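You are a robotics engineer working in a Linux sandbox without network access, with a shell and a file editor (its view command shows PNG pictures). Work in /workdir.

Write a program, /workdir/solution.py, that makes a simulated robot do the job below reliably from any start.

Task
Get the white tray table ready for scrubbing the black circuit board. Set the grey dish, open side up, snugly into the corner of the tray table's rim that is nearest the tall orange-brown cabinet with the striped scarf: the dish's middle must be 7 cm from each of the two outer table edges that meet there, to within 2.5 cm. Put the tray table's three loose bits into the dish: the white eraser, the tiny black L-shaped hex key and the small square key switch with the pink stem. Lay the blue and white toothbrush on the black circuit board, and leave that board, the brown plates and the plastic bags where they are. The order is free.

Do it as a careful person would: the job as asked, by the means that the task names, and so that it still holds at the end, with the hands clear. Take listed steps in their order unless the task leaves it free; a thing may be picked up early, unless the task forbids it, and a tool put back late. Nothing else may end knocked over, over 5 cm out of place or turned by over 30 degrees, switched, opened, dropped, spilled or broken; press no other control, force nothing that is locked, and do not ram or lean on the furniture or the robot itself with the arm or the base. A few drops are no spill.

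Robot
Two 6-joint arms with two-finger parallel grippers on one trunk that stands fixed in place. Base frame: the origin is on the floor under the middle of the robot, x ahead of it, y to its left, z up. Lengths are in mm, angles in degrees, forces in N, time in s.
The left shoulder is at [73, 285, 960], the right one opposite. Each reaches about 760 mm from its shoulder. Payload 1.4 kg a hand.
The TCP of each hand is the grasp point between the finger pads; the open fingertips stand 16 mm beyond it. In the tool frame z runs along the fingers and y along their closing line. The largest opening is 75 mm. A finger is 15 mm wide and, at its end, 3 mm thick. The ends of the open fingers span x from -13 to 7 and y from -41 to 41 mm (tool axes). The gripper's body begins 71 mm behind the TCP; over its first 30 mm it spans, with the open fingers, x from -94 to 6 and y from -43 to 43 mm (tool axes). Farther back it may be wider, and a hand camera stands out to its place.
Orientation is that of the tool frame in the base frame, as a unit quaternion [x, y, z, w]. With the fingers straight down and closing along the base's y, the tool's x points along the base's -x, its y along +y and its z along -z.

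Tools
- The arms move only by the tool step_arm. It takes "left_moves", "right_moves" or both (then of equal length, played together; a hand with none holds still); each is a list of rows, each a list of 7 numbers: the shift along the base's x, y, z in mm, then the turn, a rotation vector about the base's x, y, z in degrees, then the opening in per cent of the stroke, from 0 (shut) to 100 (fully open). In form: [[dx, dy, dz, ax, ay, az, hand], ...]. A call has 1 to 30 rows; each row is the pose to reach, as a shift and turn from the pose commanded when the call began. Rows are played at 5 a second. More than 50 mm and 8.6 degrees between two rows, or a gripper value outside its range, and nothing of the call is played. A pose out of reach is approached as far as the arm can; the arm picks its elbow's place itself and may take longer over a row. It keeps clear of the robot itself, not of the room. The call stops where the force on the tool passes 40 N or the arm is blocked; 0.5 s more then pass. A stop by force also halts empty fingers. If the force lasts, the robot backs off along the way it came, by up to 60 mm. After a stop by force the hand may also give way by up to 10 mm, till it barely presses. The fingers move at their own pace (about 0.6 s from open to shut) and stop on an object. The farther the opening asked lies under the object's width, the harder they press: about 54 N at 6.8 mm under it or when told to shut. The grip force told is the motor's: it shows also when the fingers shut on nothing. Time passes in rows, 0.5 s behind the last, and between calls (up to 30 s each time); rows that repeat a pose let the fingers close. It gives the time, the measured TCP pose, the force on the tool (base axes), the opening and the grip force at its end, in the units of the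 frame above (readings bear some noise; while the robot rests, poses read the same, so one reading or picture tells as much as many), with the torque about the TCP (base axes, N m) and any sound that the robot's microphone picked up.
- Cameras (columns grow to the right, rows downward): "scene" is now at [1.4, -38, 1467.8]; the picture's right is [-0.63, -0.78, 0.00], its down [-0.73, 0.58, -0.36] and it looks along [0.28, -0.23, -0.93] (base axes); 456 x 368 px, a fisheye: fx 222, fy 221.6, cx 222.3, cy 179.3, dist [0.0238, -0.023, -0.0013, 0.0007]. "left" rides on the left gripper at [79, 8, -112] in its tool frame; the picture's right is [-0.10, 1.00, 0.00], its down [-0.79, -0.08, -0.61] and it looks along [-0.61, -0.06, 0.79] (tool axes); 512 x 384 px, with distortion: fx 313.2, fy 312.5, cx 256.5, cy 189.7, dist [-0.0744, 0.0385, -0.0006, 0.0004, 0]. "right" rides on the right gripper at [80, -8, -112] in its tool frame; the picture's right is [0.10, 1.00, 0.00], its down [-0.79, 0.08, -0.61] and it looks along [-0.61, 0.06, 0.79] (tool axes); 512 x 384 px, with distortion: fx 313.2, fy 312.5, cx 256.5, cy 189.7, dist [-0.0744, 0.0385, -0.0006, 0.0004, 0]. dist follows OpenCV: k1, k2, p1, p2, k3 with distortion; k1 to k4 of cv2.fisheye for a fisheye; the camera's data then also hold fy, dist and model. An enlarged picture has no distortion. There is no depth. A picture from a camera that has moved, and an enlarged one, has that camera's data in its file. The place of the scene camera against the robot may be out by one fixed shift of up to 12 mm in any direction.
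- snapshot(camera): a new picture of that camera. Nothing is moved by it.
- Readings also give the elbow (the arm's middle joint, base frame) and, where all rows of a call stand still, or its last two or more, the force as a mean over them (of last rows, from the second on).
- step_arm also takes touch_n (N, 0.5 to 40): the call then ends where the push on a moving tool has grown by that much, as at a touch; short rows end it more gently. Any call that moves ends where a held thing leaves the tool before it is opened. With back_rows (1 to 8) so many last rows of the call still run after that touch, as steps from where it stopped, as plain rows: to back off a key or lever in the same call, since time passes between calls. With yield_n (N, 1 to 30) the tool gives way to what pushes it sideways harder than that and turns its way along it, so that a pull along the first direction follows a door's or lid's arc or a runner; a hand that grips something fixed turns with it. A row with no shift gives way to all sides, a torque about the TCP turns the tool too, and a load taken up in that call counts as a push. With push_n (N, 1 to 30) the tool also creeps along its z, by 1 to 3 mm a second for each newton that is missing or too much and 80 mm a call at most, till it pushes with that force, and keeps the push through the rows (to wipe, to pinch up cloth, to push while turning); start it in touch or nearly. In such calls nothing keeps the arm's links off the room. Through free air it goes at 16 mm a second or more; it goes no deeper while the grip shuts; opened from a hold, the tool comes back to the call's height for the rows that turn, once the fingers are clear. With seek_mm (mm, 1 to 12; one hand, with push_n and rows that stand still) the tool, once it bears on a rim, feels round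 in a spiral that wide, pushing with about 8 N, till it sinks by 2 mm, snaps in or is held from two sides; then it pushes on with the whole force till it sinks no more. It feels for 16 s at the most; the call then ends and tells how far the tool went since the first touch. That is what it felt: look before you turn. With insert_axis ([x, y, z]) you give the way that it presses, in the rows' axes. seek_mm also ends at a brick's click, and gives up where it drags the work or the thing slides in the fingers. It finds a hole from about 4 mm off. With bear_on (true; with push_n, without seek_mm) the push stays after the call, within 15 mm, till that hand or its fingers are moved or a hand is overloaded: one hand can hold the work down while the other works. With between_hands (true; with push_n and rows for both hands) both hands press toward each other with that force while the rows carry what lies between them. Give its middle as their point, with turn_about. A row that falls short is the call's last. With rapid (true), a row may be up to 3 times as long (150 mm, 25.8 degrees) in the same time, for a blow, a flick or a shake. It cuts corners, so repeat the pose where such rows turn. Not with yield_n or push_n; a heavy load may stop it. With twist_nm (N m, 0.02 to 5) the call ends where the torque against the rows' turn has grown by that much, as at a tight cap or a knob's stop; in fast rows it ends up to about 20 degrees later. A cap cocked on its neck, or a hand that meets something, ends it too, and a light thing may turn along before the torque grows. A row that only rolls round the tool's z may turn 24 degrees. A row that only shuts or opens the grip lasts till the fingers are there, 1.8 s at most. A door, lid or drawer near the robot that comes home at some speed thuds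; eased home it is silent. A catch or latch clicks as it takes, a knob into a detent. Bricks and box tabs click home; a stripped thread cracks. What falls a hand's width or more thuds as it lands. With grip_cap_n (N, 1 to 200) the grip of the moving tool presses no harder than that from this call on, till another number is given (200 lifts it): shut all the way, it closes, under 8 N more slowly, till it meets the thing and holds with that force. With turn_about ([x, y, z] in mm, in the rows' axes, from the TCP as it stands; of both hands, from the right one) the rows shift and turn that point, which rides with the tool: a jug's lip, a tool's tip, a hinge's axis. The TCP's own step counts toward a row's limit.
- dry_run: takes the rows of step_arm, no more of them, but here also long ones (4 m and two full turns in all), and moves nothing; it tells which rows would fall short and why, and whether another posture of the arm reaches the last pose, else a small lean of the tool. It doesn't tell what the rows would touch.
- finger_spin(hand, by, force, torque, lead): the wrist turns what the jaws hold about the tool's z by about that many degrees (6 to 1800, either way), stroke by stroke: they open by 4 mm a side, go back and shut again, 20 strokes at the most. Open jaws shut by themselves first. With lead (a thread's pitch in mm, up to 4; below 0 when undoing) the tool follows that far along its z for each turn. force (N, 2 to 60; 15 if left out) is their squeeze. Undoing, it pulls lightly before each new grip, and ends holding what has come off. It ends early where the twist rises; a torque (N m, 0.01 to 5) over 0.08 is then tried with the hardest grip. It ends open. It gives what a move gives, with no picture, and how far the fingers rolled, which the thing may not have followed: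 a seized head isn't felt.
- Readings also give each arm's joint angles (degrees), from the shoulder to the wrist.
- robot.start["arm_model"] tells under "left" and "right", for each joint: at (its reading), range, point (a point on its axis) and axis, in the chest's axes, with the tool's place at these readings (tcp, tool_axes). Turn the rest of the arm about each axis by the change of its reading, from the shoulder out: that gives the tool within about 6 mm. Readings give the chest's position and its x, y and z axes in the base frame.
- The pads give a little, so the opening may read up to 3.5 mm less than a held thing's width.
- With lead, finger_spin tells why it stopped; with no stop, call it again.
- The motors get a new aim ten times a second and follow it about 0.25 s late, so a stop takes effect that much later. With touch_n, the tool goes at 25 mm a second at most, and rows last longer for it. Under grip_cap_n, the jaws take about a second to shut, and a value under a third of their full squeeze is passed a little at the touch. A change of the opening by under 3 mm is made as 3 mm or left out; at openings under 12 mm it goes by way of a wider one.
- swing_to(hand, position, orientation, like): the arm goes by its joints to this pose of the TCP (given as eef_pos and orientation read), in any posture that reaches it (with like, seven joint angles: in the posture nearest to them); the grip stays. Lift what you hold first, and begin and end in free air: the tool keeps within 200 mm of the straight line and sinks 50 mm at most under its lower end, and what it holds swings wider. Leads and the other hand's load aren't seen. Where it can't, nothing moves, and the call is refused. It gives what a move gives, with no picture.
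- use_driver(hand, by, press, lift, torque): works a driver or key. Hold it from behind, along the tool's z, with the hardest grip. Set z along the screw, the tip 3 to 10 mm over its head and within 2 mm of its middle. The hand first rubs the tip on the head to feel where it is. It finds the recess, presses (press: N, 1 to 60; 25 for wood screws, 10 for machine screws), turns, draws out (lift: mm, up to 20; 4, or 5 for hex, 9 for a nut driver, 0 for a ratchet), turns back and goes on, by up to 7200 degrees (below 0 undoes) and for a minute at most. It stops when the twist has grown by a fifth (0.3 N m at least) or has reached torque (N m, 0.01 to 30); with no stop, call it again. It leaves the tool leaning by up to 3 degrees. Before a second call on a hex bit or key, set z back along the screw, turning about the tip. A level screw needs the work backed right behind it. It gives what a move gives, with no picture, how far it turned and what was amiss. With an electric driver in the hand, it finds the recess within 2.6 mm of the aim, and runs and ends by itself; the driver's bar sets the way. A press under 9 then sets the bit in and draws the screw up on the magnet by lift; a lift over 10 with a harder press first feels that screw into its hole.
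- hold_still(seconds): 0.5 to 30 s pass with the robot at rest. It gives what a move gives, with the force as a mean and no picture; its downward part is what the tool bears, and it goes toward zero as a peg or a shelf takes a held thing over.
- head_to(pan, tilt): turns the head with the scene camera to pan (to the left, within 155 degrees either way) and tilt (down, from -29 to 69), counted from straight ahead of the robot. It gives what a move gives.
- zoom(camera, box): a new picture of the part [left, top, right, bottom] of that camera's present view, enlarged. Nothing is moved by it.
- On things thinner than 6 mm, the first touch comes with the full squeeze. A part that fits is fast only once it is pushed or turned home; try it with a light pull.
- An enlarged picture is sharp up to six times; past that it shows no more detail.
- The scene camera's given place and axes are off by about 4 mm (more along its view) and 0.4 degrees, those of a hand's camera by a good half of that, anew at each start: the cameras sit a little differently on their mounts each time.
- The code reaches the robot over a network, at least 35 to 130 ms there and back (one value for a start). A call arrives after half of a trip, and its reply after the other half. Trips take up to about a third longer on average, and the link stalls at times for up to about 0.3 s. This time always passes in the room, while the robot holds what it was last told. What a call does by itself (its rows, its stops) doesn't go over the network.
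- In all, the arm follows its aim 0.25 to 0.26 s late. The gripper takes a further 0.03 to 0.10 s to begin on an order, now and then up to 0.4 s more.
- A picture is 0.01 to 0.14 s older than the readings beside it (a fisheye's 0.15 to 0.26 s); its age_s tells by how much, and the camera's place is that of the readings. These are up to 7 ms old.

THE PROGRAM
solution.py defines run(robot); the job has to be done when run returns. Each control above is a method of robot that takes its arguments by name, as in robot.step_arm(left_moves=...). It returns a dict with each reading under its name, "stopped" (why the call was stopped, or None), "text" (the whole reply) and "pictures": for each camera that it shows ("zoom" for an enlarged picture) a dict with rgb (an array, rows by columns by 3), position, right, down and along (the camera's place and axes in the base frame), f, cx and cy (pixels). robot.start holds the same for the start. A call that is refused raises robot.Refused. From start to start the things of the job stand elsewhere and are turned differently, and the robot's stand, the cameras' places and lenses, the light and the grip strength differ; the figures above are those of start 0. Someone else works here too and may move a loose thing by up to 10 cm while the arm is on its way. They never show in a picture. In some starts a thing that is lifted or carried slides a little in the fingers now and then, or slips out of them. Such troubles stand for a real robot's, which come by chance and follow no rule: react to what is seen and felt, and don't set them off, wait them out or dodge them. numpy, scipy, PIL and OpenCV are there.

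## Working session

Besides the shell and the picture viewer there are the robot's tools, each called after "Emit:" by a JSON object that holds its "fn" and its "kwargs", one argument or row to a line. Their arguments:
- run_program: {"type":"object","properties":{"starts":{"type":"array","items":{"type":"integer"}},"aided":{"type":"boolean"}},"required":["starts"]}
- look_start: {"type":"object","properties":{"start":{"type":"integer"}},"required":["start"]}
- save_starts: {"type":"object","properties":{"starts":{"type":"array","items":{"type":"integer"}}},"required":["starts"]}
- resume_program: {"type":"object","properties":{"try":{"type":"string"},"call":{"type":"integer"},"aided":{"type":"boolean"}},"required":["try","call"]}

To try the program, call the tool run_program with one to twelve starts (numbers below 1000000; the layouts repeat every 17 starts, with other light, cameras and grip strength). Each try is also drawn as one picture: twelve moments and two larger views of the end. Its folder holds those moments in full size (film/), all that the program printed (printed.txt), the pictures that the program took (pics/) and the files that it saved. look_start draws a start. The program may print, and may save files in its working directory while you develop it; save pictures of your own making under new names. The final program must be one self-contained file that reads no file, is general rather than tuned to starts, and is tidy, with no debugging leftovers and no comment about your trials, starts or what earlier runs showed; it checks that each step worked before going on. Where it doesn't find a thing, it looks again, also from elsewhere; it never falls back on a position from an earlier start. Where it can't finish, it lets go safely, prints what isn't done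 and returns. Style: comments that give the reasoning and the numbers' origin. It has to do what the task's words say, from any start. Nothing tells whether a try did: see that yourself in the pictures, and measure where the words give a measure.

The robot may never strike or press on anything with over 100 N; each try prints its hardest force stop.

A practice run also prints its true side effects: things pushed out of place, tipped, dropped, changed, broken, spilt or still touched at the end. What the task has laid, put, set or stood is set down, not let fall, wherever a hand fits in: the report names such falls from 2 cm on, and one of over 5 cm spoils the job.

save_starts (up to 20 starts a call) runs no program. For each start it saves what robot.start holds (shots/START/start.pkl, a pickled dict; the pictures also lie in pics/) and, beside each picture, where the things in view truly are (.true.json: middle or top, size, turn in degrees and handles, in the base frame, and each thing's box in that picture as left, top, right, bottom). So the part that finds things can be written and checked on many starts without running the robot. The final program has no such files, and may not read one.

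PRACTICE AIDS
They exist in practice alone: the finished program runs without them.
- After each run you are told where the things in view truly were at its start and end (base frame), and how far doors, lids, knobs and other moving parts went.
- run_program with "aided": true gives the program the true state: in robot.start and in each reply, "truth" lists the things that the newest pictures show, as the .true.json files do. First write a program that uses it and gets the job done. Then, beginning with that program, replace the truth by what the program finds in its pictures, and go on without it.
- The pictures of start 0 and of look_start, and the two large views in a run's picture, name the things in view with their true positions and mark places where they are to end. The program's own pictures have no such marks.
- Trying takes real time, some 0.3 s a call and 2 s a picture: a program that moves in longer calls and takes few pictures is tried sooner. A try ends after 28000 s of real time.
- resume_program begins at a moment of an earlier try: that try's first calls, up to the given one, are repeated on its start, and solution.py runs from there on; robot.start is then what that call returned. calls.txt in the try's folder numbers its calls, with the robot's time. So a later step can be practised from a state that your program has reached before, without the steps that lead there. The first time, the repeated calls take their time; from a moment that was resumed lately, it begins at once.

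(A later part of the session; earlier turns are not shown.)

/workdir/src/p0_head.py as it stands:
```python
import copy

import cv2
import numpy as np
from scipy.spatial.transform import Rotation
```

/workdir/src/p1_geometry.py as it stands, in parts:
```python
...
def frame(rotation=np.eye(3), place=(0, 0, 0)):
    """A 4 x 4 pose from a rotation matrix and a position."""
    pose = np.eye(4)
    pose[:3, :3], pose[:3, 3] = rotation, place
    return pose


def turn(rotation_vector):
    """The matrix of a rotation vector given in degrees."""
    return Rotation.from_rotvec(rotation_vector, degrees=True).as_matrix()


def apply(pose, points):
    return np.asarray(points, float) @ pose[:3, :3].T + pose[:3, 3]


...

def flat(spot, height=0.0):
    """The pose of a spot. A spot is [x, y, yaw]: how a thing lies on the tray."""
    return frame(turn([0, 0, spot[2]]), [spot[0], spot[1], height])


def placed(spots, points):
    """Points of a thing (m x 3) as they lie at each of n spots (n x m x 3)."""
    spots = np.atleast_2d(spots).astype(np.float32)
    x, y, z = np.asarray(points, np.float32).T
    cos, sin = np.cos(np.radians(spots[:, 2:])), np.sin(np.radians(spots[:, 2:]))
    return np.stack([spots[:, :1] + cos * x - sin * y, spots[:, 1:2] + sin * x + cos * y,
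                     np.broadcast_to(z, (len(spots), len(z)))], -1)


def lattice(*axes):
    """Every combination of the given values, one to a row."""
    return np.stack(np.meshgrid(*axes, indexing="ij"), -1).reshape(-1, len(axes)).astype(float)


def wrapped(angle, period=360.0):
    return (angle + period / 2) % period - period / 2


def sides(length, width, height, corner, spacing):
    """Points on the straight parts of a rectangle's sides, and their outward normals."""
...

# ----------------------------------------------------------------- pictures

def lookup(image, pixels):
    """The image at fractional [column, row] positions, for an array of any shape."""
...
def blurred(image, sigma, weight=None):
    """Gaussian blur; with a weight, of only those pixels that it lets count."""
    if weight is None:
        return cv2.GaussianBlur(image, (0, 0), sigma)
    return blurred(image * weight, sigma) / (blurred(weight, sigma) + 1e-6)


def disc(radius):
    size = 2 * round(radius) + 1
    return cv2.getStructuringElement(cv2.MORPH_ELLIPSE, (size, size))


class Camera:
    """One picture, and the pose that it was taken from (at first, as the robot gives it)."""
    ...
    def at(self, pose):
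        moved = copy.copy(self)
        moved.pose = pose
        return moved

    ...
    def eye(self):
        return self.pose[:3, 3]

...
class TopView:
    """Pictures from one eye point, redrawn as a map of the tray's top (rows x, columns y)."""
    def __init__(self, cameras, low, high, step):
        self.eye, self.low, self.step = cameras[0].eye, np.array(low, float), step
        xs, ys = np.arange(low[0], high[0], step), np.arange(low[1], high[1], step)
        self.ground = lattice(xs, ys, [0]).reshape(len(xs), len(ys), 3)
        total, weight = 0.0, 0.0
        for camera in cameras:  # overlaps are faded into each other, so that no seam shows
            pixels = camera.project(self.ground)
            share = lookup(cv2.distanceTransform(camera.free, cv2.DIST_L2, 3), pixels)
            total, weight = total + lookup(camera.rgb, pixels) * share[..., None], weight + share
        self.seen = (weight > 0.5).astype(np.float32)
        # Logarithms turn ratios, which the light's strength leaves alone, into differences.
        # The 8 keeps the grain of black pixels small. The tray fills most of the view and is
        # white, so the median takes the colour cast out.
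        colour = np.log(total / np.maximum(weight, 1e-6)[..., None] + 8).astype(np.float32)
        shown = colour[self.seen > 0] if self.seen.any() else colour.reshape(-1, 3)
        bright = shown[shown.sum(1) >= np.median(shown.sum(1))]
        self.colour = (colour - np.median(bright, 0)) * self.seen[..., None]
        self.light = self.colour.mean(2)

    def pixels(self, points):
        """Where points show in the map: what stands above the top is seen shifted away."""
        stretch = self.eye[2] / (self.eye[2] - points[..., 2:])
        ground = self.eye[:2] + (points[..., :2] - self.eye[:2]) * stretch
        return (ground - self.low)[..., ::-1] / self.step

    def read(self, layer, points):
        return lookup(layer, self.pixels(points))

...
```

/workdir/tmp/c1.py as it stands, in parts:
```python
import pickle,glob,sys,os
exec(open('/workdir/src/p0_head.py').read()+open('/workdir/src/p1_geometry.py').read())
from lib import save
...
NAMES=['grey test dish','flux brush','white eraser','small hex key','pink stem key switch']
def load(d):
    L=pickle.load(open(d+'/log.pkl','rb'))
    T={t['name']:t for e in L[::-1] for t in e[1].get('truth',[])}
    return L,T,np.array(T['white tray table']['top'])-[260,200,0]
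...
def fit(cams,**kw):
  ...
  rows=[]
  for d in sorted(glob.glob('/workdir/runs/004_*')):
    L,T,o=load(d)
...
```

View /workdir/tmp/a.png

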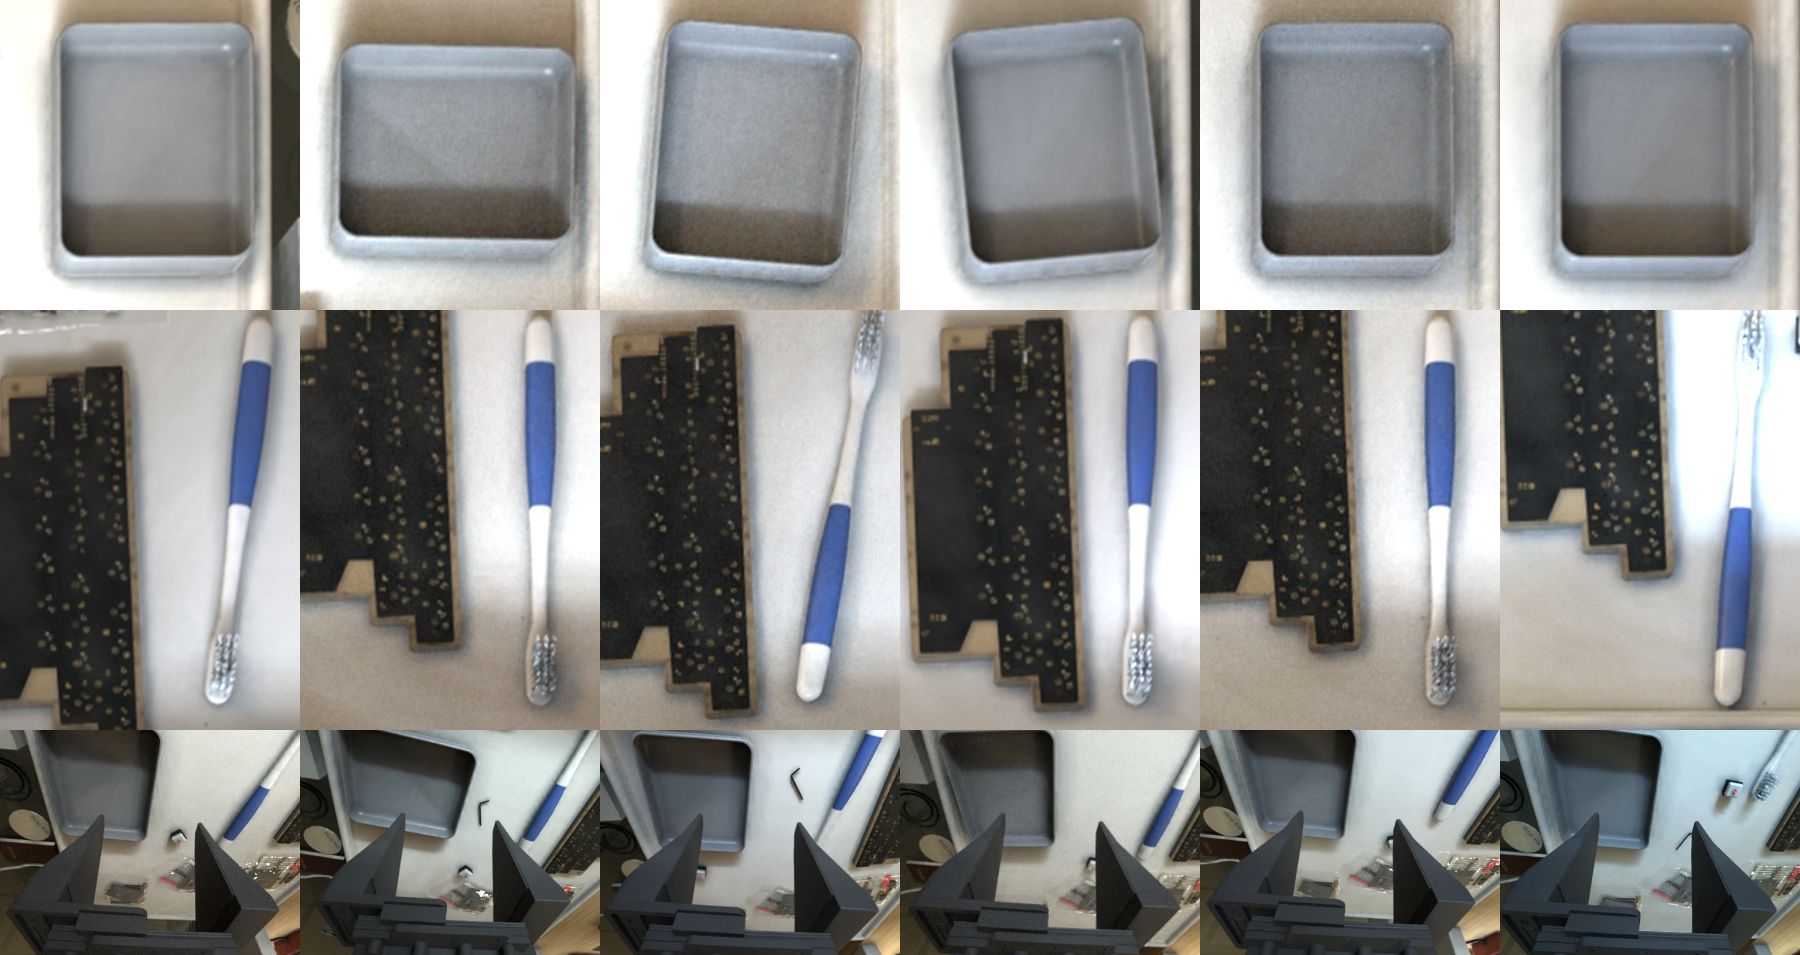

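```bash
cd /workdir/src; python3 - <<'E'
s=open('p1_geometry.py').read()
s=s.replace('''def flat(spot, height=0.0):
    """The pose of a spot. A spot is [x, y, yaw]: how a thing lies on the tray."""
    return frame(turn([0, 0, spot[2]]), [spot[0], spot[1], height])
''','''def flat(spot):
    """The pose of a spot. A spot is [x, y, z, yaw]: where a thing's foot lies on the tray."""
    return frame(turn([0, 0, spot[3]]), spot[:3])
''')
s=s.replace('''    cos, sin = np.cos(np.radians(spots[:, 2:])), np.sin(np.radians(spots[:, 2:]))
    return np.stack([spots[:, :1] + cos * x - sin * y, spots[:, 1:2] + sin * x + cos * y,
                     np.broadcast_to(z, (len(spots), len(z)))], -1)
''','''    cos, sin = np.cos(np.radians(spots[:, 3:])), np.sin(np.radians(spots[:, 3:]))
    return np.stack([spots[:, :1] + cos * x - sin * y, spots[:, 1:2] + sin * x + cos * y,
                     spots[:, 2:3] + z], -1)
''')
s=s.replace('''        self.light = self.colour.mean(2)
''','''        self.light = self.colour.mean(2)
        self._layers = {}
''')
s=s[:s.index("    def read(self, layer, points):")]+'''    def layer(self, name, blur):
        """A picture of one property, blurred by so many millimetres."""
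        if (name, blur) not in self._layers:
            if name == "colour":
                image = np.dstack([self.smooth(self.colour[..., i], blur) for i in range(3)])
            else:
                image = self.smooth(getattr(self, name), blur)
            self._layers[name, blur] = image
        return self._layers[name, blur]

    def read(self, name, blur, points):
        return lookup(self.layer(name, blur), self.pixels(points))

    def shows(self, points):
        return lookup(self.inside, self.pixels(points))

    def smooth(self, image, millimetres):
        return blurred(image, millimetres / self.step, self.seen)

    @cached_property
    def inside(self):
        """What is seen, less a margin in which blurred values can't be trusted."""
        return cv2.erode(self.seen, disc(1.5 / self.step), borderValue=0)

    @cached_property
    def blue(self):
        """0 to 1. Blue over red is about 0.8 on the brush's grip, 0.2 on the dish."""
        return np.clip((self.smooth(self.colour[..., 2] - self.colour[..., 0], 0.5) - 0.25) / 0.35, 0, 1)

    @cached_property
    def pink(self):
        """Red over green beyond what a warm light gives (that takes from blue, too)."""
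        red, green, blue = np.moveaxis(self.colour, 2, 0)
        return red - green - 0.6 * np.maximum(green - blue, 0)

    @cached_property
    def dark(self):
        """How much darker a patch up to 12 mm across is than what lies around it."""
        light = self.smooth(self.light, 0.4)
        return cv2.morphologyEx(light, cv2.MORPH_BLACKHAT, disc(6 / self.step))

    @cached_property
    def busy(self):
        """Fine detail: high at edges and on texture, low on the bare top and in soft shadows."""
        return np.abs(self.smooth(self.light, 0.8) - self.smooth(self.light, 2.0))
'''
open('p1_geometry.py','w').write(s)
E
sed -i 's/^import copy$/import copy\nfrom functools import cached_property/' p0_head.py
cat > p2_things.py <<'E'

# ----------------------------------------------------------------- the loose things

def tally(view, points, votes, share=1.0):
    """The mean vote of the probes that are in sight; fewer than 60 % of them count for less."""
    weight = view.shows(points) * share
    whole = np.broadcast_to(share, weight.shape).sum(1)
    return (votes * weight).sum(1) / np.maximum(weight.sum(1), 0.6 * whole + 1e-6)


def walls(view, spots, length, width, corner, spacing):
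    """Probes at the foot of a box's sides, their normals, and which sides face the camera."""
    points, normals = sides(length, width, 0, corner, spacing)
    points, normals = placed(spots, points), placed(spots * [0, 0, 0, 1], normals)
    return points, normals, ((view.eye - points) * normals).sum(-1) > 0


def step_across(view, name, blur, points, normals):
    """A layer's value just inside an edge less its value just outside."""
    reach = normals * 1.6 * blur
    return view.read(name, blur, points - reach) - view.read(name, blur, points + reach)


class Thing:
    """A kind of thing. Its score, up to about 1, says how well it explains a view at a spot."""

    def candidates(self, view):
        """Where in the view it is worth looking."""
        return view.layer("busy", 8) > 0.004

    def find(self, view, near=None, radius=25, ground=None):
        """Its spot and score; the spot is None if nothing in the view is enough like it."""
        stride = round(self.stride / view.step)
        wanted = self.candidates(view) & (view.seen > 0)
        places = view.ground[::stride, ::stride, :2]
        # What is seen of a thing lies beyond its foot, by its height's parallax.
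        places = places + (view.eye[:2] - places) * self.height / 2 / view.eye[2]
        if near is None:
            places = places[wanted[::stride, ::stride]]
        else:
            places = places[np.linalg.norm(places - near[:2], axis=-1) < radius]
        if not len(places):
            return None, 0.0
        floors = ground(places) if ground else np.zeros(len(places))
        yaws = np.arange(0, self.period, self.twist)
        scores = np.array([self.score(view, np.c_[places, floors, np.full(len(places), yaw)],
                                      self.stride / 2) for yaw in yaws])
        best, peaks = (None, 0.0), scores.max(0)
        for _ in range(5):  # the coarse scores are blurred, so several peaks get a closer look
            i = peaks.argmax()
            if peaks[i] <= 0:
                break
            start = np.r_[places[i], floors[i], yaws[scores[:, i].argmax()]]
            best = max(best, self.refine(view, start), key=lambda found: found[1])
            peaks[np.linalg.norm(places - places[i], axis=1) < 2.5 * self.stride] = 0
        return best if best[1] > self.enough else (None, best[1])

    def refine(self, view, spot):
        """Climb to the best spot nearby, in ever smaller steps on ever sharper pictures."""
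        pattern = lattice(*[(-2, -1, 0, 1, 2)] * 2, [0], (-2, -1, 0, 1, 2))
        pattern *= [self.stride, self.stride, 0, self.twist]
        for scale in (0.5, 0.25, 0.12, 0.06):
            spots = spot + pattern * scale
            scores = self.score(view, spots, max(0.5, self.stride * scale * 0.8))
            spot = spots[scores.argmax()]
        return spot, float(scores.max())

    def outline(self, spot):
        """The corners of its footprint."""
        corners = np.array([[1, 1, 0], [1, -1, 0], [-1, -1, 0], [-1, 1, 0]]) / 2
        return apply(flat(spot), corners * [self.length, self.width, 0])[:, :2]


class Dish(Thing):
    name = "grey dish"
    length, width, height = 115, 95, 18
    wall, floor = 2.5, 4  # thickness of its side and of its bottom
    period, stride, twist, enough = 180, 5, 7.5, 0.5

    def candidates(self, view):
        return (view.layer("light", 12) < -0.15) & (view.layer("light", 12) > -1.2)

    def score(self, view, spots, blur):
        points, normals, facing = walls(view, spots, self.length, self.width, 12, 10)
        top = points + [0, 0, self.height]
        # Its outline is the foot of the near sides and the lip of the far ones. The far sides
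        # differ from their shadow mostly in hue, which therefore counts three times.
        outline = np.where(facing[..., None], points, top)
        step = step_across(view, "colour", blur, outline, normals)
        contrast = np.hypot(step.mean(-1), 3 * np.maximum(step[..., 2] - step[..., 0], 0))
        edge = tally(view, outline, np.tanh(contrast / 0.15))
        # Behind the near lip the eye falls on the shaded bottom.
        lip = top - normals * self.wall
        shade = tally(view, lip, np.tanh(-step_across(view, "light", blur, lip, normals) / 0.25), facing)
        inner = top - normals * 14
        level = view.read("light", blur, inner)
        darker = np.tanh((view.read("light", blur, outline + normals * 14) - level) / 0.25)
        grey = tally(view, inner, np.minimum(darker, 1 - view.read("busy", 3, inner) / 0.04).clip(-1, 1))
        return 0.45 * edge + 0.3 * shade + 0.25 * grey


class Eraser(Thing):
    name = "white eraser"
    length, width, height = 45, 24, 12
    period, stride, twist, enough = 180, 3, 12, 0.45

    def score(self, view, spots, blur):
        # White on white: it shows as a plain block that is lighter than the soft shadow which
        # surrounds it on all sides. The crease above its near sides may go either way.
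        points, normals, facing = walls(view, spots, self.length, self.width, 3, 4.5)
        top = points + [0, 0, self.height]
        outline = np.where(facing[..., None], points, top)
        edge = tally(view, outline, np.tanh(step_across(view, "light", blur, outline, normals) / 0.08))
        crease = np.tanh(np.abs(step_across(view, "light", blur, top, normals)) / 0.08)
        face = placed(spots, lattice((-15, -5, 5, 15), (-6, 0, 6), [self.height]))
        flaws = np.maximum(view.read("busy", 1, face) / 0.03, -view.read("light", blur, face) - 0.5)
        return 0.8 * edge + 0.2 * tally(view, top, crease, facing) - 0.6 * flaws.clip(0, 1.5).mean(1)


class Switch(Thing):
    name = "key switch"
    length, width, height = 16, 16, 15
    period, stride, twist, enough = 90, 2, 15, 0.5

    def candidates(self, view):
        return cv2.dilate(view.layer("pink", 1), disc(7 / view.step)) > 0.05

    def score(self, view, spots, blur):
        # A black base 14 mm square and 6 high, a white cap up to 11 mm, a pink stem on it.
        points, normals, facing = walls(view, spots, 14, 14, 2.5, 3)
        foot = np.tanh(-step_across(view, "light", blur, points, normals) / 0.4)
        seam = points - normals * 0.5 + [0, 0, 6]
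        cap = np.tanh(step_across(view, "light", blur, seam, normals) / 0.4)
        stem = view.read("pink", max(blur, 0.8), placed(spots, [[0, 0, 13.5]]))[:, 0]
        around = view.read("pink", 0.8, placed(spots, lattice((-5, 5), (-5, 5), [11]))).max(1)
        shape = (tally(view, points, foot, facing) + tally(view, seam, cap, facing)) / 2
        return 0.6 * shape + 0.4 * np.tanh((stem - np.maximum(around, 0)) / 0.12)


class HexKey(Thing):
    name = "hex key"
    length, width, height = 32, 13, 2
    period, stride, twist, enough = 720, 2, 10, 0.5  # yaws from 360 on: lying on its other side
    # The middle line of its two legs; the long one runs along x, 5.5 mm from the footprint's middle.
    LINE = np.array([[x, -5.5, 1] for x in np.linspace(-12.5, 15, 10)]
                    + [[-15, y, 1] for y in (-3, -0.3, 2.4, 5)])
    ACROSS = np.array([[0, 1, 0]] * 10 + [[1, 0, 0]] * 4)
    CLEAR = np.array([[20, -5.5, 1], [-20, -5.5, 1], [-15, -10.5, 1], [-15, 10.5, 1], [-21, 2, 1],
                      [-6, -12, 1], [8, -12, 1], [-5, 2, 1], [8, 1, 1]])

    def candidates(self, view):
        return (cv2.dilate(view.layer("dark", 0.5), disc(8 / view.step)) > 0.15) & (view.layer("busy", 8) < 0.04)

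    @staticmethod
    def face_up(spot):
        """1, or -1 where the key lies on its other side, so that its y is mirrored."""
        return np.where(np.asarray(spot)[..., 3] % 720 < 360, 1, -1)

    def score(self, view, spots, blur):
        def probes(points):
            mirrored = self.face_up(spots)[:, None, None] < 0
            return np.where(mirrored, placed(spots, points * [1, -1, 1]), placed(spots, points))

        # A thin line that is darker than both its banks, and ends where the key ends.
        line, bank = probes(self.LINE), self.ACROSS * (1.8 + 1.5 * blur)
        banks = np.minimum(view.read("light", blur, probes(self.LINE + bank)),
                           view.read("light", blur, probes(self.LINE - bank)))
        ridge = np.tanh((banks - view.read("light", blur, line)) * (0.5 + blur) / 0.35)
        stray = np.tanh(view.read("dark", blur, probes(self.CLEAR)) / 0.5).mean(1)
        return tally(view, line, ridge) - 0.8 * stray


class Brush(Thing):
    name = "toothbrush"
    length, width, height = 190, 15, 17
    period, stride, twist, enough = 360, 4, 6, 0.5
    # Along x, toward the head: the blue grip runs from -73 to -1 mm, with these half widths.
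    GRIP = np.array([[-68, 7.0], [-58, 7.4], [-48, 7.5], [-38, 7.4], [-28, 7.0], [-18, 6.4], [-7, 5.7]])

    def candidates(self, view):
        grip = cv2.erode(view.blue, disc(2 / view.step)) > 0.6
        return cv2.distanceTransform((~grip).astype(np.uint8), cv2.DIST_L2, 3) * view.step < 14

    def score(self, view, spots, blur):
        x, half = np.r_[self.GRIP, self.GRIP * [1, -1]].T
        points = np.r_[np.c_[x, half, 0 * x + 5], lattice((-73, -1), (-2, 0, 2), [8.5])]
        normals = np.r_[np.c_[0 * x, np.sign(half), 0 * x], lattice((-1, 1), (0, 0, 0), [0])]
        points, normals = placed(spots, points), placed(spots * [0, 0, 0, 1], normals)
        grip = tally(view, points, step_across(view, "blue", max(blur, 0.8), points, normals))
        # The head's end is the one where the white neck goes on, to the bristles.
        neck = lattice((28, 38, 48, 58), [0], [6])
        banks = np.maximum(*(view.read("light", blur, placed(spots, neck + [0, y, 0])) for y in (-7, 7)))
        ridge = np.tanh((view.read("light", blur, placed(spots, neck)) - banks) / 0.08)
        bristles = placed(spots, lattice((70, 78, 86), [0], [14]))
        head = (ridge * view.shows(placed(spots, neck))).mean(1) + \
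            (np.tanh(view.read("busy", 2, bristles) / 0.03) * view.shows(bristles)).mean(1)
        return 0.9 * grip + 0.1 * head


DISH, ERASER, SWITCH, HEX_KEY, BRUSH = Dish(), Eraser(), Switch(), HexKey(), Brush()
BITS = (ERASER, SWITCH, HEX_KEY)
THINGS = (DISH, BRUSH, *BITS)
E
cd ../tmp; sed -i "s#open('/workdir/src/p1_geometry.py').read())#open('/workdir/src/p1_geometry.py').read()+open('/workdir/src/p2_things.py').read())#" c1.py
cat > c3.py <<'E'
from c1 import *
import time
OFF={DISH:0,ERASER:90,SWITCH:0,HEX_KEY:0,BRUSH:0}
RES=[]
for d in sorted(glob.glob('/workdir/runs/004_*')):
    L,T,o=load(d)
    cams=[Camera(e[1]['pictures']['zoom']) for e in L if e[0]=='stile']; cams=[c.at(frame(place=-o)@c.pose) for c in cams]
    cams,dd=fit(cams); t0=time.time()
    tv=TopView(cams,(2,2),(525,398),.6); out=d[-7:]; r=[]
    for th,n in zip(THINGS,NAMES):
        sp,sc=th.find(tv); c=np.array(T[n]['centre'])-o
        if sp is None: out+=f' | none {sc:.2f}'; continue
        r.append(sp)
        e=sp[:2]-c[:2]
        if th is HEX_KEY: e=e@turn([0,0,sp[3]])[:2,:2]
        tv2=copy.copy(tv); tv2.seen=tv.seen*(np.linalg.norm(tv.ground[...,:2]-sp[:2],axis=-1)>th.length/2+12)
        _,s2=th.find(tv2)
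        out+=f' | {sc:.2f}/{s2:.2f} {e[0]:4.1f} {e[1]:4.1f} {wrapped(sp[3]-T[n]["yaw"]-OFF[th],th.period):5.1f}'
    print(out,f'{time.time()-t0:.1f}s')
E
python3 c3.py
```

```text
_start1 | 0.72/0.31  1.7  0.4   0.4 | 0.88/0.00  0.9  0.5   0.2 | 0.81/0.55  0.3 -0.9   0.7 | 0.98/0.59 178.3 -13.5 -12.0 | 0.51/0.49 -76.2 -118.5 126.4 24.5s
start10 | 0.72/0.36  1.9 -1.2   0.8 | 0.83/0.00  5.8 -0.2   0.3 | 0.72/0.54  0.8 -0.9   0.7 | 0.89/0.58 -122.4 -12.1  14.2 | none 0.48 22.7s
start14 | 0.68/0.34  1.4 -0.0  -0.4 | 0.93/0.00  0.9  0.4   0.0 | 0.56/0.44 72.0 216.3  -6.3 | 0.97/0.58 99.7  6.4 -27.8 | none 0.50 29.3s
start15 | 0.72/0.33  2.4  0.2   0.0 | 0.89/0.00  1.7 -0.3   0.4 | 0.70/0.43  2.6 -0.4  -1.0 | 0.98/0.62 67.1 13.6  19.8 | none 0.48 20.7s
start16 | 0.73/0.33  1.2  0.4  -0.1 | 0.85/0.00  4.7 -0.5  -0.1 | 0.73/0.56  0.8 -0.8  -0.3 | 0.98/0.58 121.5 -113.8 -18.2 | none 0.50 23.2s
start19 | 0.70/0.31  2.5  0.6  -0.1 | 0.87/0.00  1.2 -0.1   0.4 | 0.83/0.54  1.3 -0.8   0.0 | 0.96/0.62 -49.3  5.3  34.6 | 0.52/0.47 -258.6 -130.5  10.8 26.9s
_start3 | 0.76/0.31  1.4 -1.0   1.1 | 0.88/0.00  1.1  0.6  -0.1 | 0.82/0.55  0.8 -0.9   0.7 | 0.97/0.59 177.5  1.9 -41.7 | none 0.49 21.4s
_start4 | 0.69/0.29  2.1  0.3   0.2 | 0.88/0.00  1.3 -0.1   0.0 | 0.48/0.50 -7.1 30.3   2.8 | 0.97/0.52 37.5 -89.5 -15.0 | 0.54/0.45 -63.7 -167.9 304.8 29.9s
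_start5 | 0.73/0.32  1.6  0.2   0.0 | 0.94/0.00  0.4  0.5   0.0 | 0.69/0.54  1.5 -1.3   1.0 | 0.98/0.60 153.4 11.9 -12.5 | none 0.49 23.0s
_start7 | 0.72/0.32  0.9  0.2   0.3 | 0.93/0.00  0.4  0.5   0.0 | 0.51/0.70 72.0 180.5  -2.0 | 0.98/0.56 46.7 -90.7 -41.2 | none 0.50 20.0s
_start8 | 0.73/0.35  1.1  0.2   0.0 | 0.77/0.00  5.5 -0.2  -0.1 | 0.59/0.56 74.0 204.3  79.0 | 0.97/0.58 -66.3 30.0 -43.0 | none 0.50 20.5s
_start9 | 0.73/0.31  1.8  0.2   0.8 | 0.88/0.00  1.3  0.4   0.2 | 0.56/0.54  0.8 -0.7  -1.0 | 0.99/0.59 142.3 31.9  -3.7 | 0.53/0.35 -105.7 -93.0  -6.3 31.8s
```

```bash
cd /workdir; ls -la . src tmp runs | head -120; cat src/p0_head.py src/p1_geometry.py
```

```text
.:
total 36
drwxr-xr-x  8 agent agent 4096 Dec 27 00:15 .
drwxr-xr-x 22 root  root  4096 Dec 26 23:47 ..
drwxr-xr-x  2 agent agent 4096 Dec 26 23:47 pics
drwxr-xr-x 19 agent agent 4096 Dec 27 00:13 runs
drwxr-xr-x 19 agent agent 4096 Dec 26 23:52 shots
-rw-r--r--  1 agent agent 2978 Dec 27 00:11 solution.py
drwxr-xr-x  2 agent agent 4096 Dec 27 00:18 src
drwxr-xr-x  3 agent agent 4096 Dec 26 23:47 start0
drwxr-xr-x  2 agent agent 4096 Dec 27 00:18 tmp

runs:
total 76
drwxr-xr-x 19 agent agent 4096 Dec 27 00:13 .
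drwxr-xr-x  8 agent agent 4096 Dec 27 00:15 ..
drwxr-xr-x  4 agent agent 4096 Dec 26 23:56 002_start0
drwxr-xr-x  4 agent agent 4096 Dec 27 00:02 003_start0
drwxr-xr-x  4 agent agent 4096 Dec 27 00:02 003_start2
drwxr-xr-x  4 agent agent 4096 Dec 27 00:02 003_start4
drwxr-xr-x  4 agent agent 4096 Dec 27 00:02 003_start8
drwxr-xr-x  4 agent agent 4096 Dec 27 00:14 004_start1
drwxr-xr-x  4 agent agent 4096 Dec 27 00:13 004_start10
drwxr-xr-x  4 agent agent 4096 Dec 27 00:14 004_start14
drwxr-xr-x  4 agent agent 4096 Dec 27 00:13 004_start15
drwxr-xr-x  4 agent agent 4096 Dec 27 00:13 004_start16
drwxr-xr-x  4 agent agent 4096 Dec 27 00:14 004_start19
drwxr-xr-x  4 agent agent 4096 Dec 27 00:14 004_start3
drwxr-xr-x  4 agent agent 4096 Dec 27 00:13 004_start4
drwxr-xr-x  4 agent agent 4096 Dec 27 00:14 004_start5
drwxr-xr-x  4 agent agent 4096 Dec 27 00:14 004_start7
drwxr-xr-x  4 agent agent 4096 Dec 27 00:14 004_start8
drwxr-xr-x  4 agent agent 4096 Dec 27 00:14 004_start9

src:
total 36
drwxr-xr-x 2 agent agent  4096 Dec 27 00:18 .
drwxr-xr-x 8 agent agent  4096 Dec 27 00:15 ..
-rw-r--r-- 1 agent agent   127 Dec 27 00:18 p0_head.py
-rw-r--r-- 1 agent agent  9197 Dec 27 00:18 p1_geometry.py
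-rw-r--r-- 1 agent agent 10606 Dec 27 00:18 p2_things.py

tmp:
total 13728
drwxr-xr-x 2 agent agent    4096 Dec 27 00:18 .
drwxr-xr-x 8 agent agent    4096 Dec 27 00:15 ..
-rw-r--r-- 1 agent agent 2502955 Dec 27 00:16 a.png
-rw-r--r-- 1 agent agent     640 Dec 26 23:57 a1.py
-rw-r--r-- 1 agent agent 1469089 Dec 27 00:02 b.png
-rw-r--r-- 1 agent agent    2405 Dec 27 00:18 c1.py
-rw-r--r-- 1 agent agent     865 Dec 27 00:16 c2.py
-rw-r--r-- 1 agent agent     911 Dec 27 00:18 c3.py
-rw-r--r-- 1 agent agent    2978 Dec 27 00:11 collect.py
-rw-r--r-- 1 agent agent    1017 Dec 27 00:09 f1.py
-rw-r--r-- 1 agent agent    1705 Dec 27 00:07 k1.py
-rw-r--r-- 1 agent agent    1421 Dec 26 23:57 lib.py
-rw-r--r-- 1 agent agent 2253348 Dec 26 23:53 m_right0.png
-rw-r--r-- 1 agent agent 1896707 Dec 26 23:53 m_right1.png
-rw-r--r-- 1 agent agent 1980538 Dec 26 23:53 m_scene0.png
-rw-r--r-- 1 agent agent 1912873 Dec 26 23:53 m_scene1.png
-rw-r--r-- 1 agent agent     659 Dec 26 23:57 mont.py
-rw-r--r-- 1 agent agent  113297 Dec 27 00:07 poses.pkl
-rw-r--r-- 1 agent agent  711009 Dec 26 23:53 s0_left.png
-rw-r--r-- 1 agent agent  523041 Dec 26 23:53 s0_right.png
-rw-r--r-- 1 agent agent  608760 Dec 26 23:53 s0_scene.png
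-rw-r--r-- 1 agent agent     649 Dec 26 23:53 truth.py
-rw-r--r-- 1 agent agent    4218 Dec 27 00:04 v1.py
-rw-r--r-- 1 agent agent    3984 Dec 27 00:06 v2.py
import copy
from functools import cached_property

import cv2
import numpy as np
from scipy.spatial.transform import Rotation

# ----------------------------------------------------------------- geometry

def frame(rotation=np.eye(3), place=(0, 0, 0)):
    """A 4 x 4 pose from a rotation matrix and a position."""
    pose = np.eye(4)
    pose[:3, :3], pose[:3, 3] = rotation, place
    return pose


def turn(rotation_vector):
    """The matrix of a rotation vector given in degrees."""
    return Rotation.from_rotvec(rotation_vector, degrees=True).as_matrix()


def apply(pose, points):
    return np.asarray(points, float) @ pose[:3, :3].T + pose[:3, 3]


def nudged(pose, change):
    """The pose shifted by change[:3] and turned about its own origin by change[3:]."""
    return frame(turn(change[3:]) @ pose[:3, :3], pose[:3, 3] + change[:3])


def difference(pose, other):
    """The change for which nudged(other, change) is pose."""
    spin = Rotation.from_matrix(pose[:3, :3] @ other[:3, :3].T).as_rotvec(degrees=True)
    return np.r_[pose[:3, 3] - other[:3, 3], spin]


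def flat(spot):
    """The pose of a spot. A spot is [x, y, z, yaw]: where a thing's foot lies on the tray."""
    return frame(turn([0, 0, spot[3]]), spot[:3])


def placed(spots, points):
    """Points of a thing (m x 3) as they lie at each of n spots (n x m x 3)."""
    spots = np.atleast_2d(spots).astype(np.float32)
    x, y, z = np.asarray(points, np.float32).T
    cos, sin = np.cos(np.radians(spots[:, 3:])), np.sin(np.radians(spots[:, 3:]))
    return np.stack([spots[:, :1] + cos * x - sin * y, spots[:, 1:2] + sin * x + cos * y,
                     spots[:, 2:3] + z], -1)


def lattice(*axes):
    """Every combination of the given values, one to a row."""
    return np.stack(np.meshgrid(*axes, indexing="ij"), -1).reshape(-1, len(axes)).astype(float)


def wrapped(angle, period=360.0):
    return (angle + period / 2) % period - period / 2


def sides(length, width, height, corner, spacing):
    """Points on the straight parts of a rectangle's sides, and their outward normals."""
    points, normals = [], []
    for normal, reach, span in (((1, 0), length, width), ((-1, 0), length, width),
                                ((0, 1), width, length), ((0, -1), width, length)):
        count = max(2, round((span - 2 * corner) / spacing) + 1)
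        for along in np.linspace(corner - span / 2, span / 2 - corner, count):
            points.append([normal[0] * reach / 2 + normal[1] * along,
                           normal[1] * reach / 2 + normal[0] * along, height])
            normals.append([*normal, 0])
    return np.array(points, float), np.array(normals, float)


# ----------------------------------------------------------------- pictures

def lookup(image, pixels):
    """The image at fractional [column, row] positions, for an array of any shape."""
    count = pixels[..., 0].size
    padded = np.zeros((-(-count // 1024) * 1024, 2), np.float32)  # remap wants a short, wide map
    padded[:count] = pixels.reshape(-1, 2)
    values = cv2.remap(image, padded.reshape(-1, 1024, 2), None, cv2.INTER_LINEAR,
                       borderMode=cv2.BORDER_REPLICATE)
    return values.reshape(len(padded), -1)[:count].reshape(pixels.shape[:-1] + image.shape[2:])


def blurred(image, sigma, weight=None):
    """Gaussian blur; with a weight, of only those pixels that it lets count."""
    if weight is None:
        return cv2.GaussianBlur(image, (0, 0), sigma)
    return blurred(image * weight, sigma) / (blurred(weight, sigma) + 1e-6)


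def disc(radius):
    size = 2 * round(radius) + 1
    return cv2.getStructuringElement(cv2.MORPH_ELLIPSE, (size, size))


class Camera:
    """One picture, and the pose that it was taken from (at first, as the robot gives it)."""

    def __init__(self, picture):
        self.data = picture
        self.rgb = np.asarray(picture["rgb"], np.float32)
        axes = np.stack([picture["right"], picture["down"], picture["along"]], 1)
        self.pose = frame(Rotation.from_matrix(axes).as_matrix(), picture["position"])
        self.free = np.zeros(self.rgb.shape[:2], np.uint8)  # 0: the border or the robot's own hand
        self.free[2:-2, 2:-2] = 1

    def at(self, pose):
        moved = copy.copy(self)
        moved.pose = pose
        return moved

    @property
    def eye(self):
        return self.pose[:3, 3]

    def project(self, points):
        """Pixels of points, by OpenCV's lens models."""
        local = (np.asarray(points, float) - self.eye) @ self.pose[:3, :3]
        depth = np.maximum(local[..., 2], 1e-3)
        x, y = local[..., 0] / depth, local[..., 1] / depth
        k = self.data.get("dist")
        if k is not None and self.data["model"] == "fisheye":
            radius = np.hypot(x, y) + 1e-9
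            angle = np.arctan(radius)
            scale = angle * np.polyval([*k[::-1], 1], angle ** 2) / radius
            x, y = x * scale, y * scale
        elif k is not None:
            r2 = np.minimum(x * x + y * y, 1.5)  # beyond the picture's corners the model folds back
            scale = np.polyval([k[4], k[1], k[0], 1], r2)
            x, y = (x * scale + 2 * k[2] * x * y + k[3] * (r2 + 2 * x * x),
                    y * scale + 2 * k[3] * x * y + k[2] * (r2 + 2 * y * y))
        return np.stack([self.data["f"] * x + self.data["cx"],
                         self.data.get("fy", self.data["f"]) * y + self.data["cy"]], -1)

    def sample(self, points):
        """The colours at points, and whether the picture shows them."""
        pixels = self.project(points)
        return lookup(self.rgb, pixels), lookup(self.free, pixels) > 0


class TopView:
    """Pictures from one eye point, redrawn as a map of the tray's top (rows x, columns y)."""

    def __init__(self, cameras, low, high, step):
        self.eye, self.low, self.step = cameras[0].eye, np.array(low, float), step
        xs, ys = np.arange(low[0], high[0], step), np.arange(low[1], high[1], step)
        self.ground = lattice(xs, ys, [0]).reshape(len(xs), len(ys), 3)
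        total, weight = 0.0, 0.0
        for camera in cameras:  # overlaps are faded into each other, so that no seam shows
            pixels = camera.project(self.ground)
            share = lookup(cv2.distanceTransform(camera.free, cv2.DIST_L2, 3), pixels)
            total, weight = total + lookup(camera.rgb, pixels) * share[..., None], weight + share
        self.seen = (weight > 0.5).astype(np.float32)
        # Logarithms turn ratios, which the light's strength leaves alone, into differences.
        # The 8 keeps the grain of black pixels small. The tray fills most of the view and is
        # white, so the median takes the colour cast out.
        colour = np.log(total / np.maximum(weight, 1e-6)[..., None] + 8).astype(np.float32)
        shown = colour[self.seen > 0] if self.seen.any() else colour.reshape(-1, 3)
        bright = shown[shown.sum(1) >= np.median(shown.sum(1))]
        self.colour = (colour - np.median(bright, 0)) * self.seen[..., None]
        self.light = self.colour.mean(2)
        self._layers = {}

    def pixels(self, points):
        """Where points show in the map: what stands above the top is seen shifted away."""
        stretch = self.eye[2] / (self.eye[2] - points[..., 2:])
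        ground = self.eye[:2] + (points[..., :2] - self.eye[:2]) * stretch
        return (ground - self.low)[..., ::-1] / self.step

    def layer(self, name, blur):
        """A picture of one property, blurred by so many millimetres."""
        if (name, blur) not in self._layers:
            if name == "colour":
                image = np.dstack([self.smooth(self.colour[..., i], blur) for i in range(3)])
            else:
                image = self.smooth(getattr(self, name), blur)
            self._layers[name, blur] = image
        return self._layers[name, blur]

    def read(self, name, blur, points):
        return lookup(self.layer(name, blur), self.pixels(points))

    def shows(self, points):
        return lookup(self.inside, self.pixels(points))

    def smooth(self, image, millimetres):
        return blurred(image, millimetres / self.step, self.seen)

    @cached_property
    def inside(self):
        """What is seen, less a margin in which blurred values can't be trusted."""
        return cv2.erode(self.seen, disc(1.5 / self.step), borderValue=0)

    @cached_property
    def blue(self):
        """0 to 1. Blue over red is about 0.8 on the brush's grip, 0.2 on the dish."""
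        return np.clip((self.smooth(self.colour[..., 2] - self.colour[..., 0], 0.5) - 0.25) / 0.35, 0, 1)

    @cached_property
    def pink(self):
        """Red over green beyond what a warm light gives (that takes from blue, too)."""
        red, green, blue = np.moveaxis(self.colour, 2, 0)
        return red - green - 0.6 * np.maximum(green - blue, 0)

    @cached_property
    def dark(self):
        """How much darker a patch up to 12 mm across is than what lies around it."""
        light = self.smooth(self.light, 0.4)
        return cv2.morphologyEx(light, cv2.MORPH_BLACKHAT, disc(6 / self.step))

    @cached_property
    def busy(self):
        """Fine detail: high at edges and on texture, low on the bare top and in soft shadows."""
        return np.abs(self.smooth(self.light, 0.8) - self.smooth(self.light, 2.0))
```

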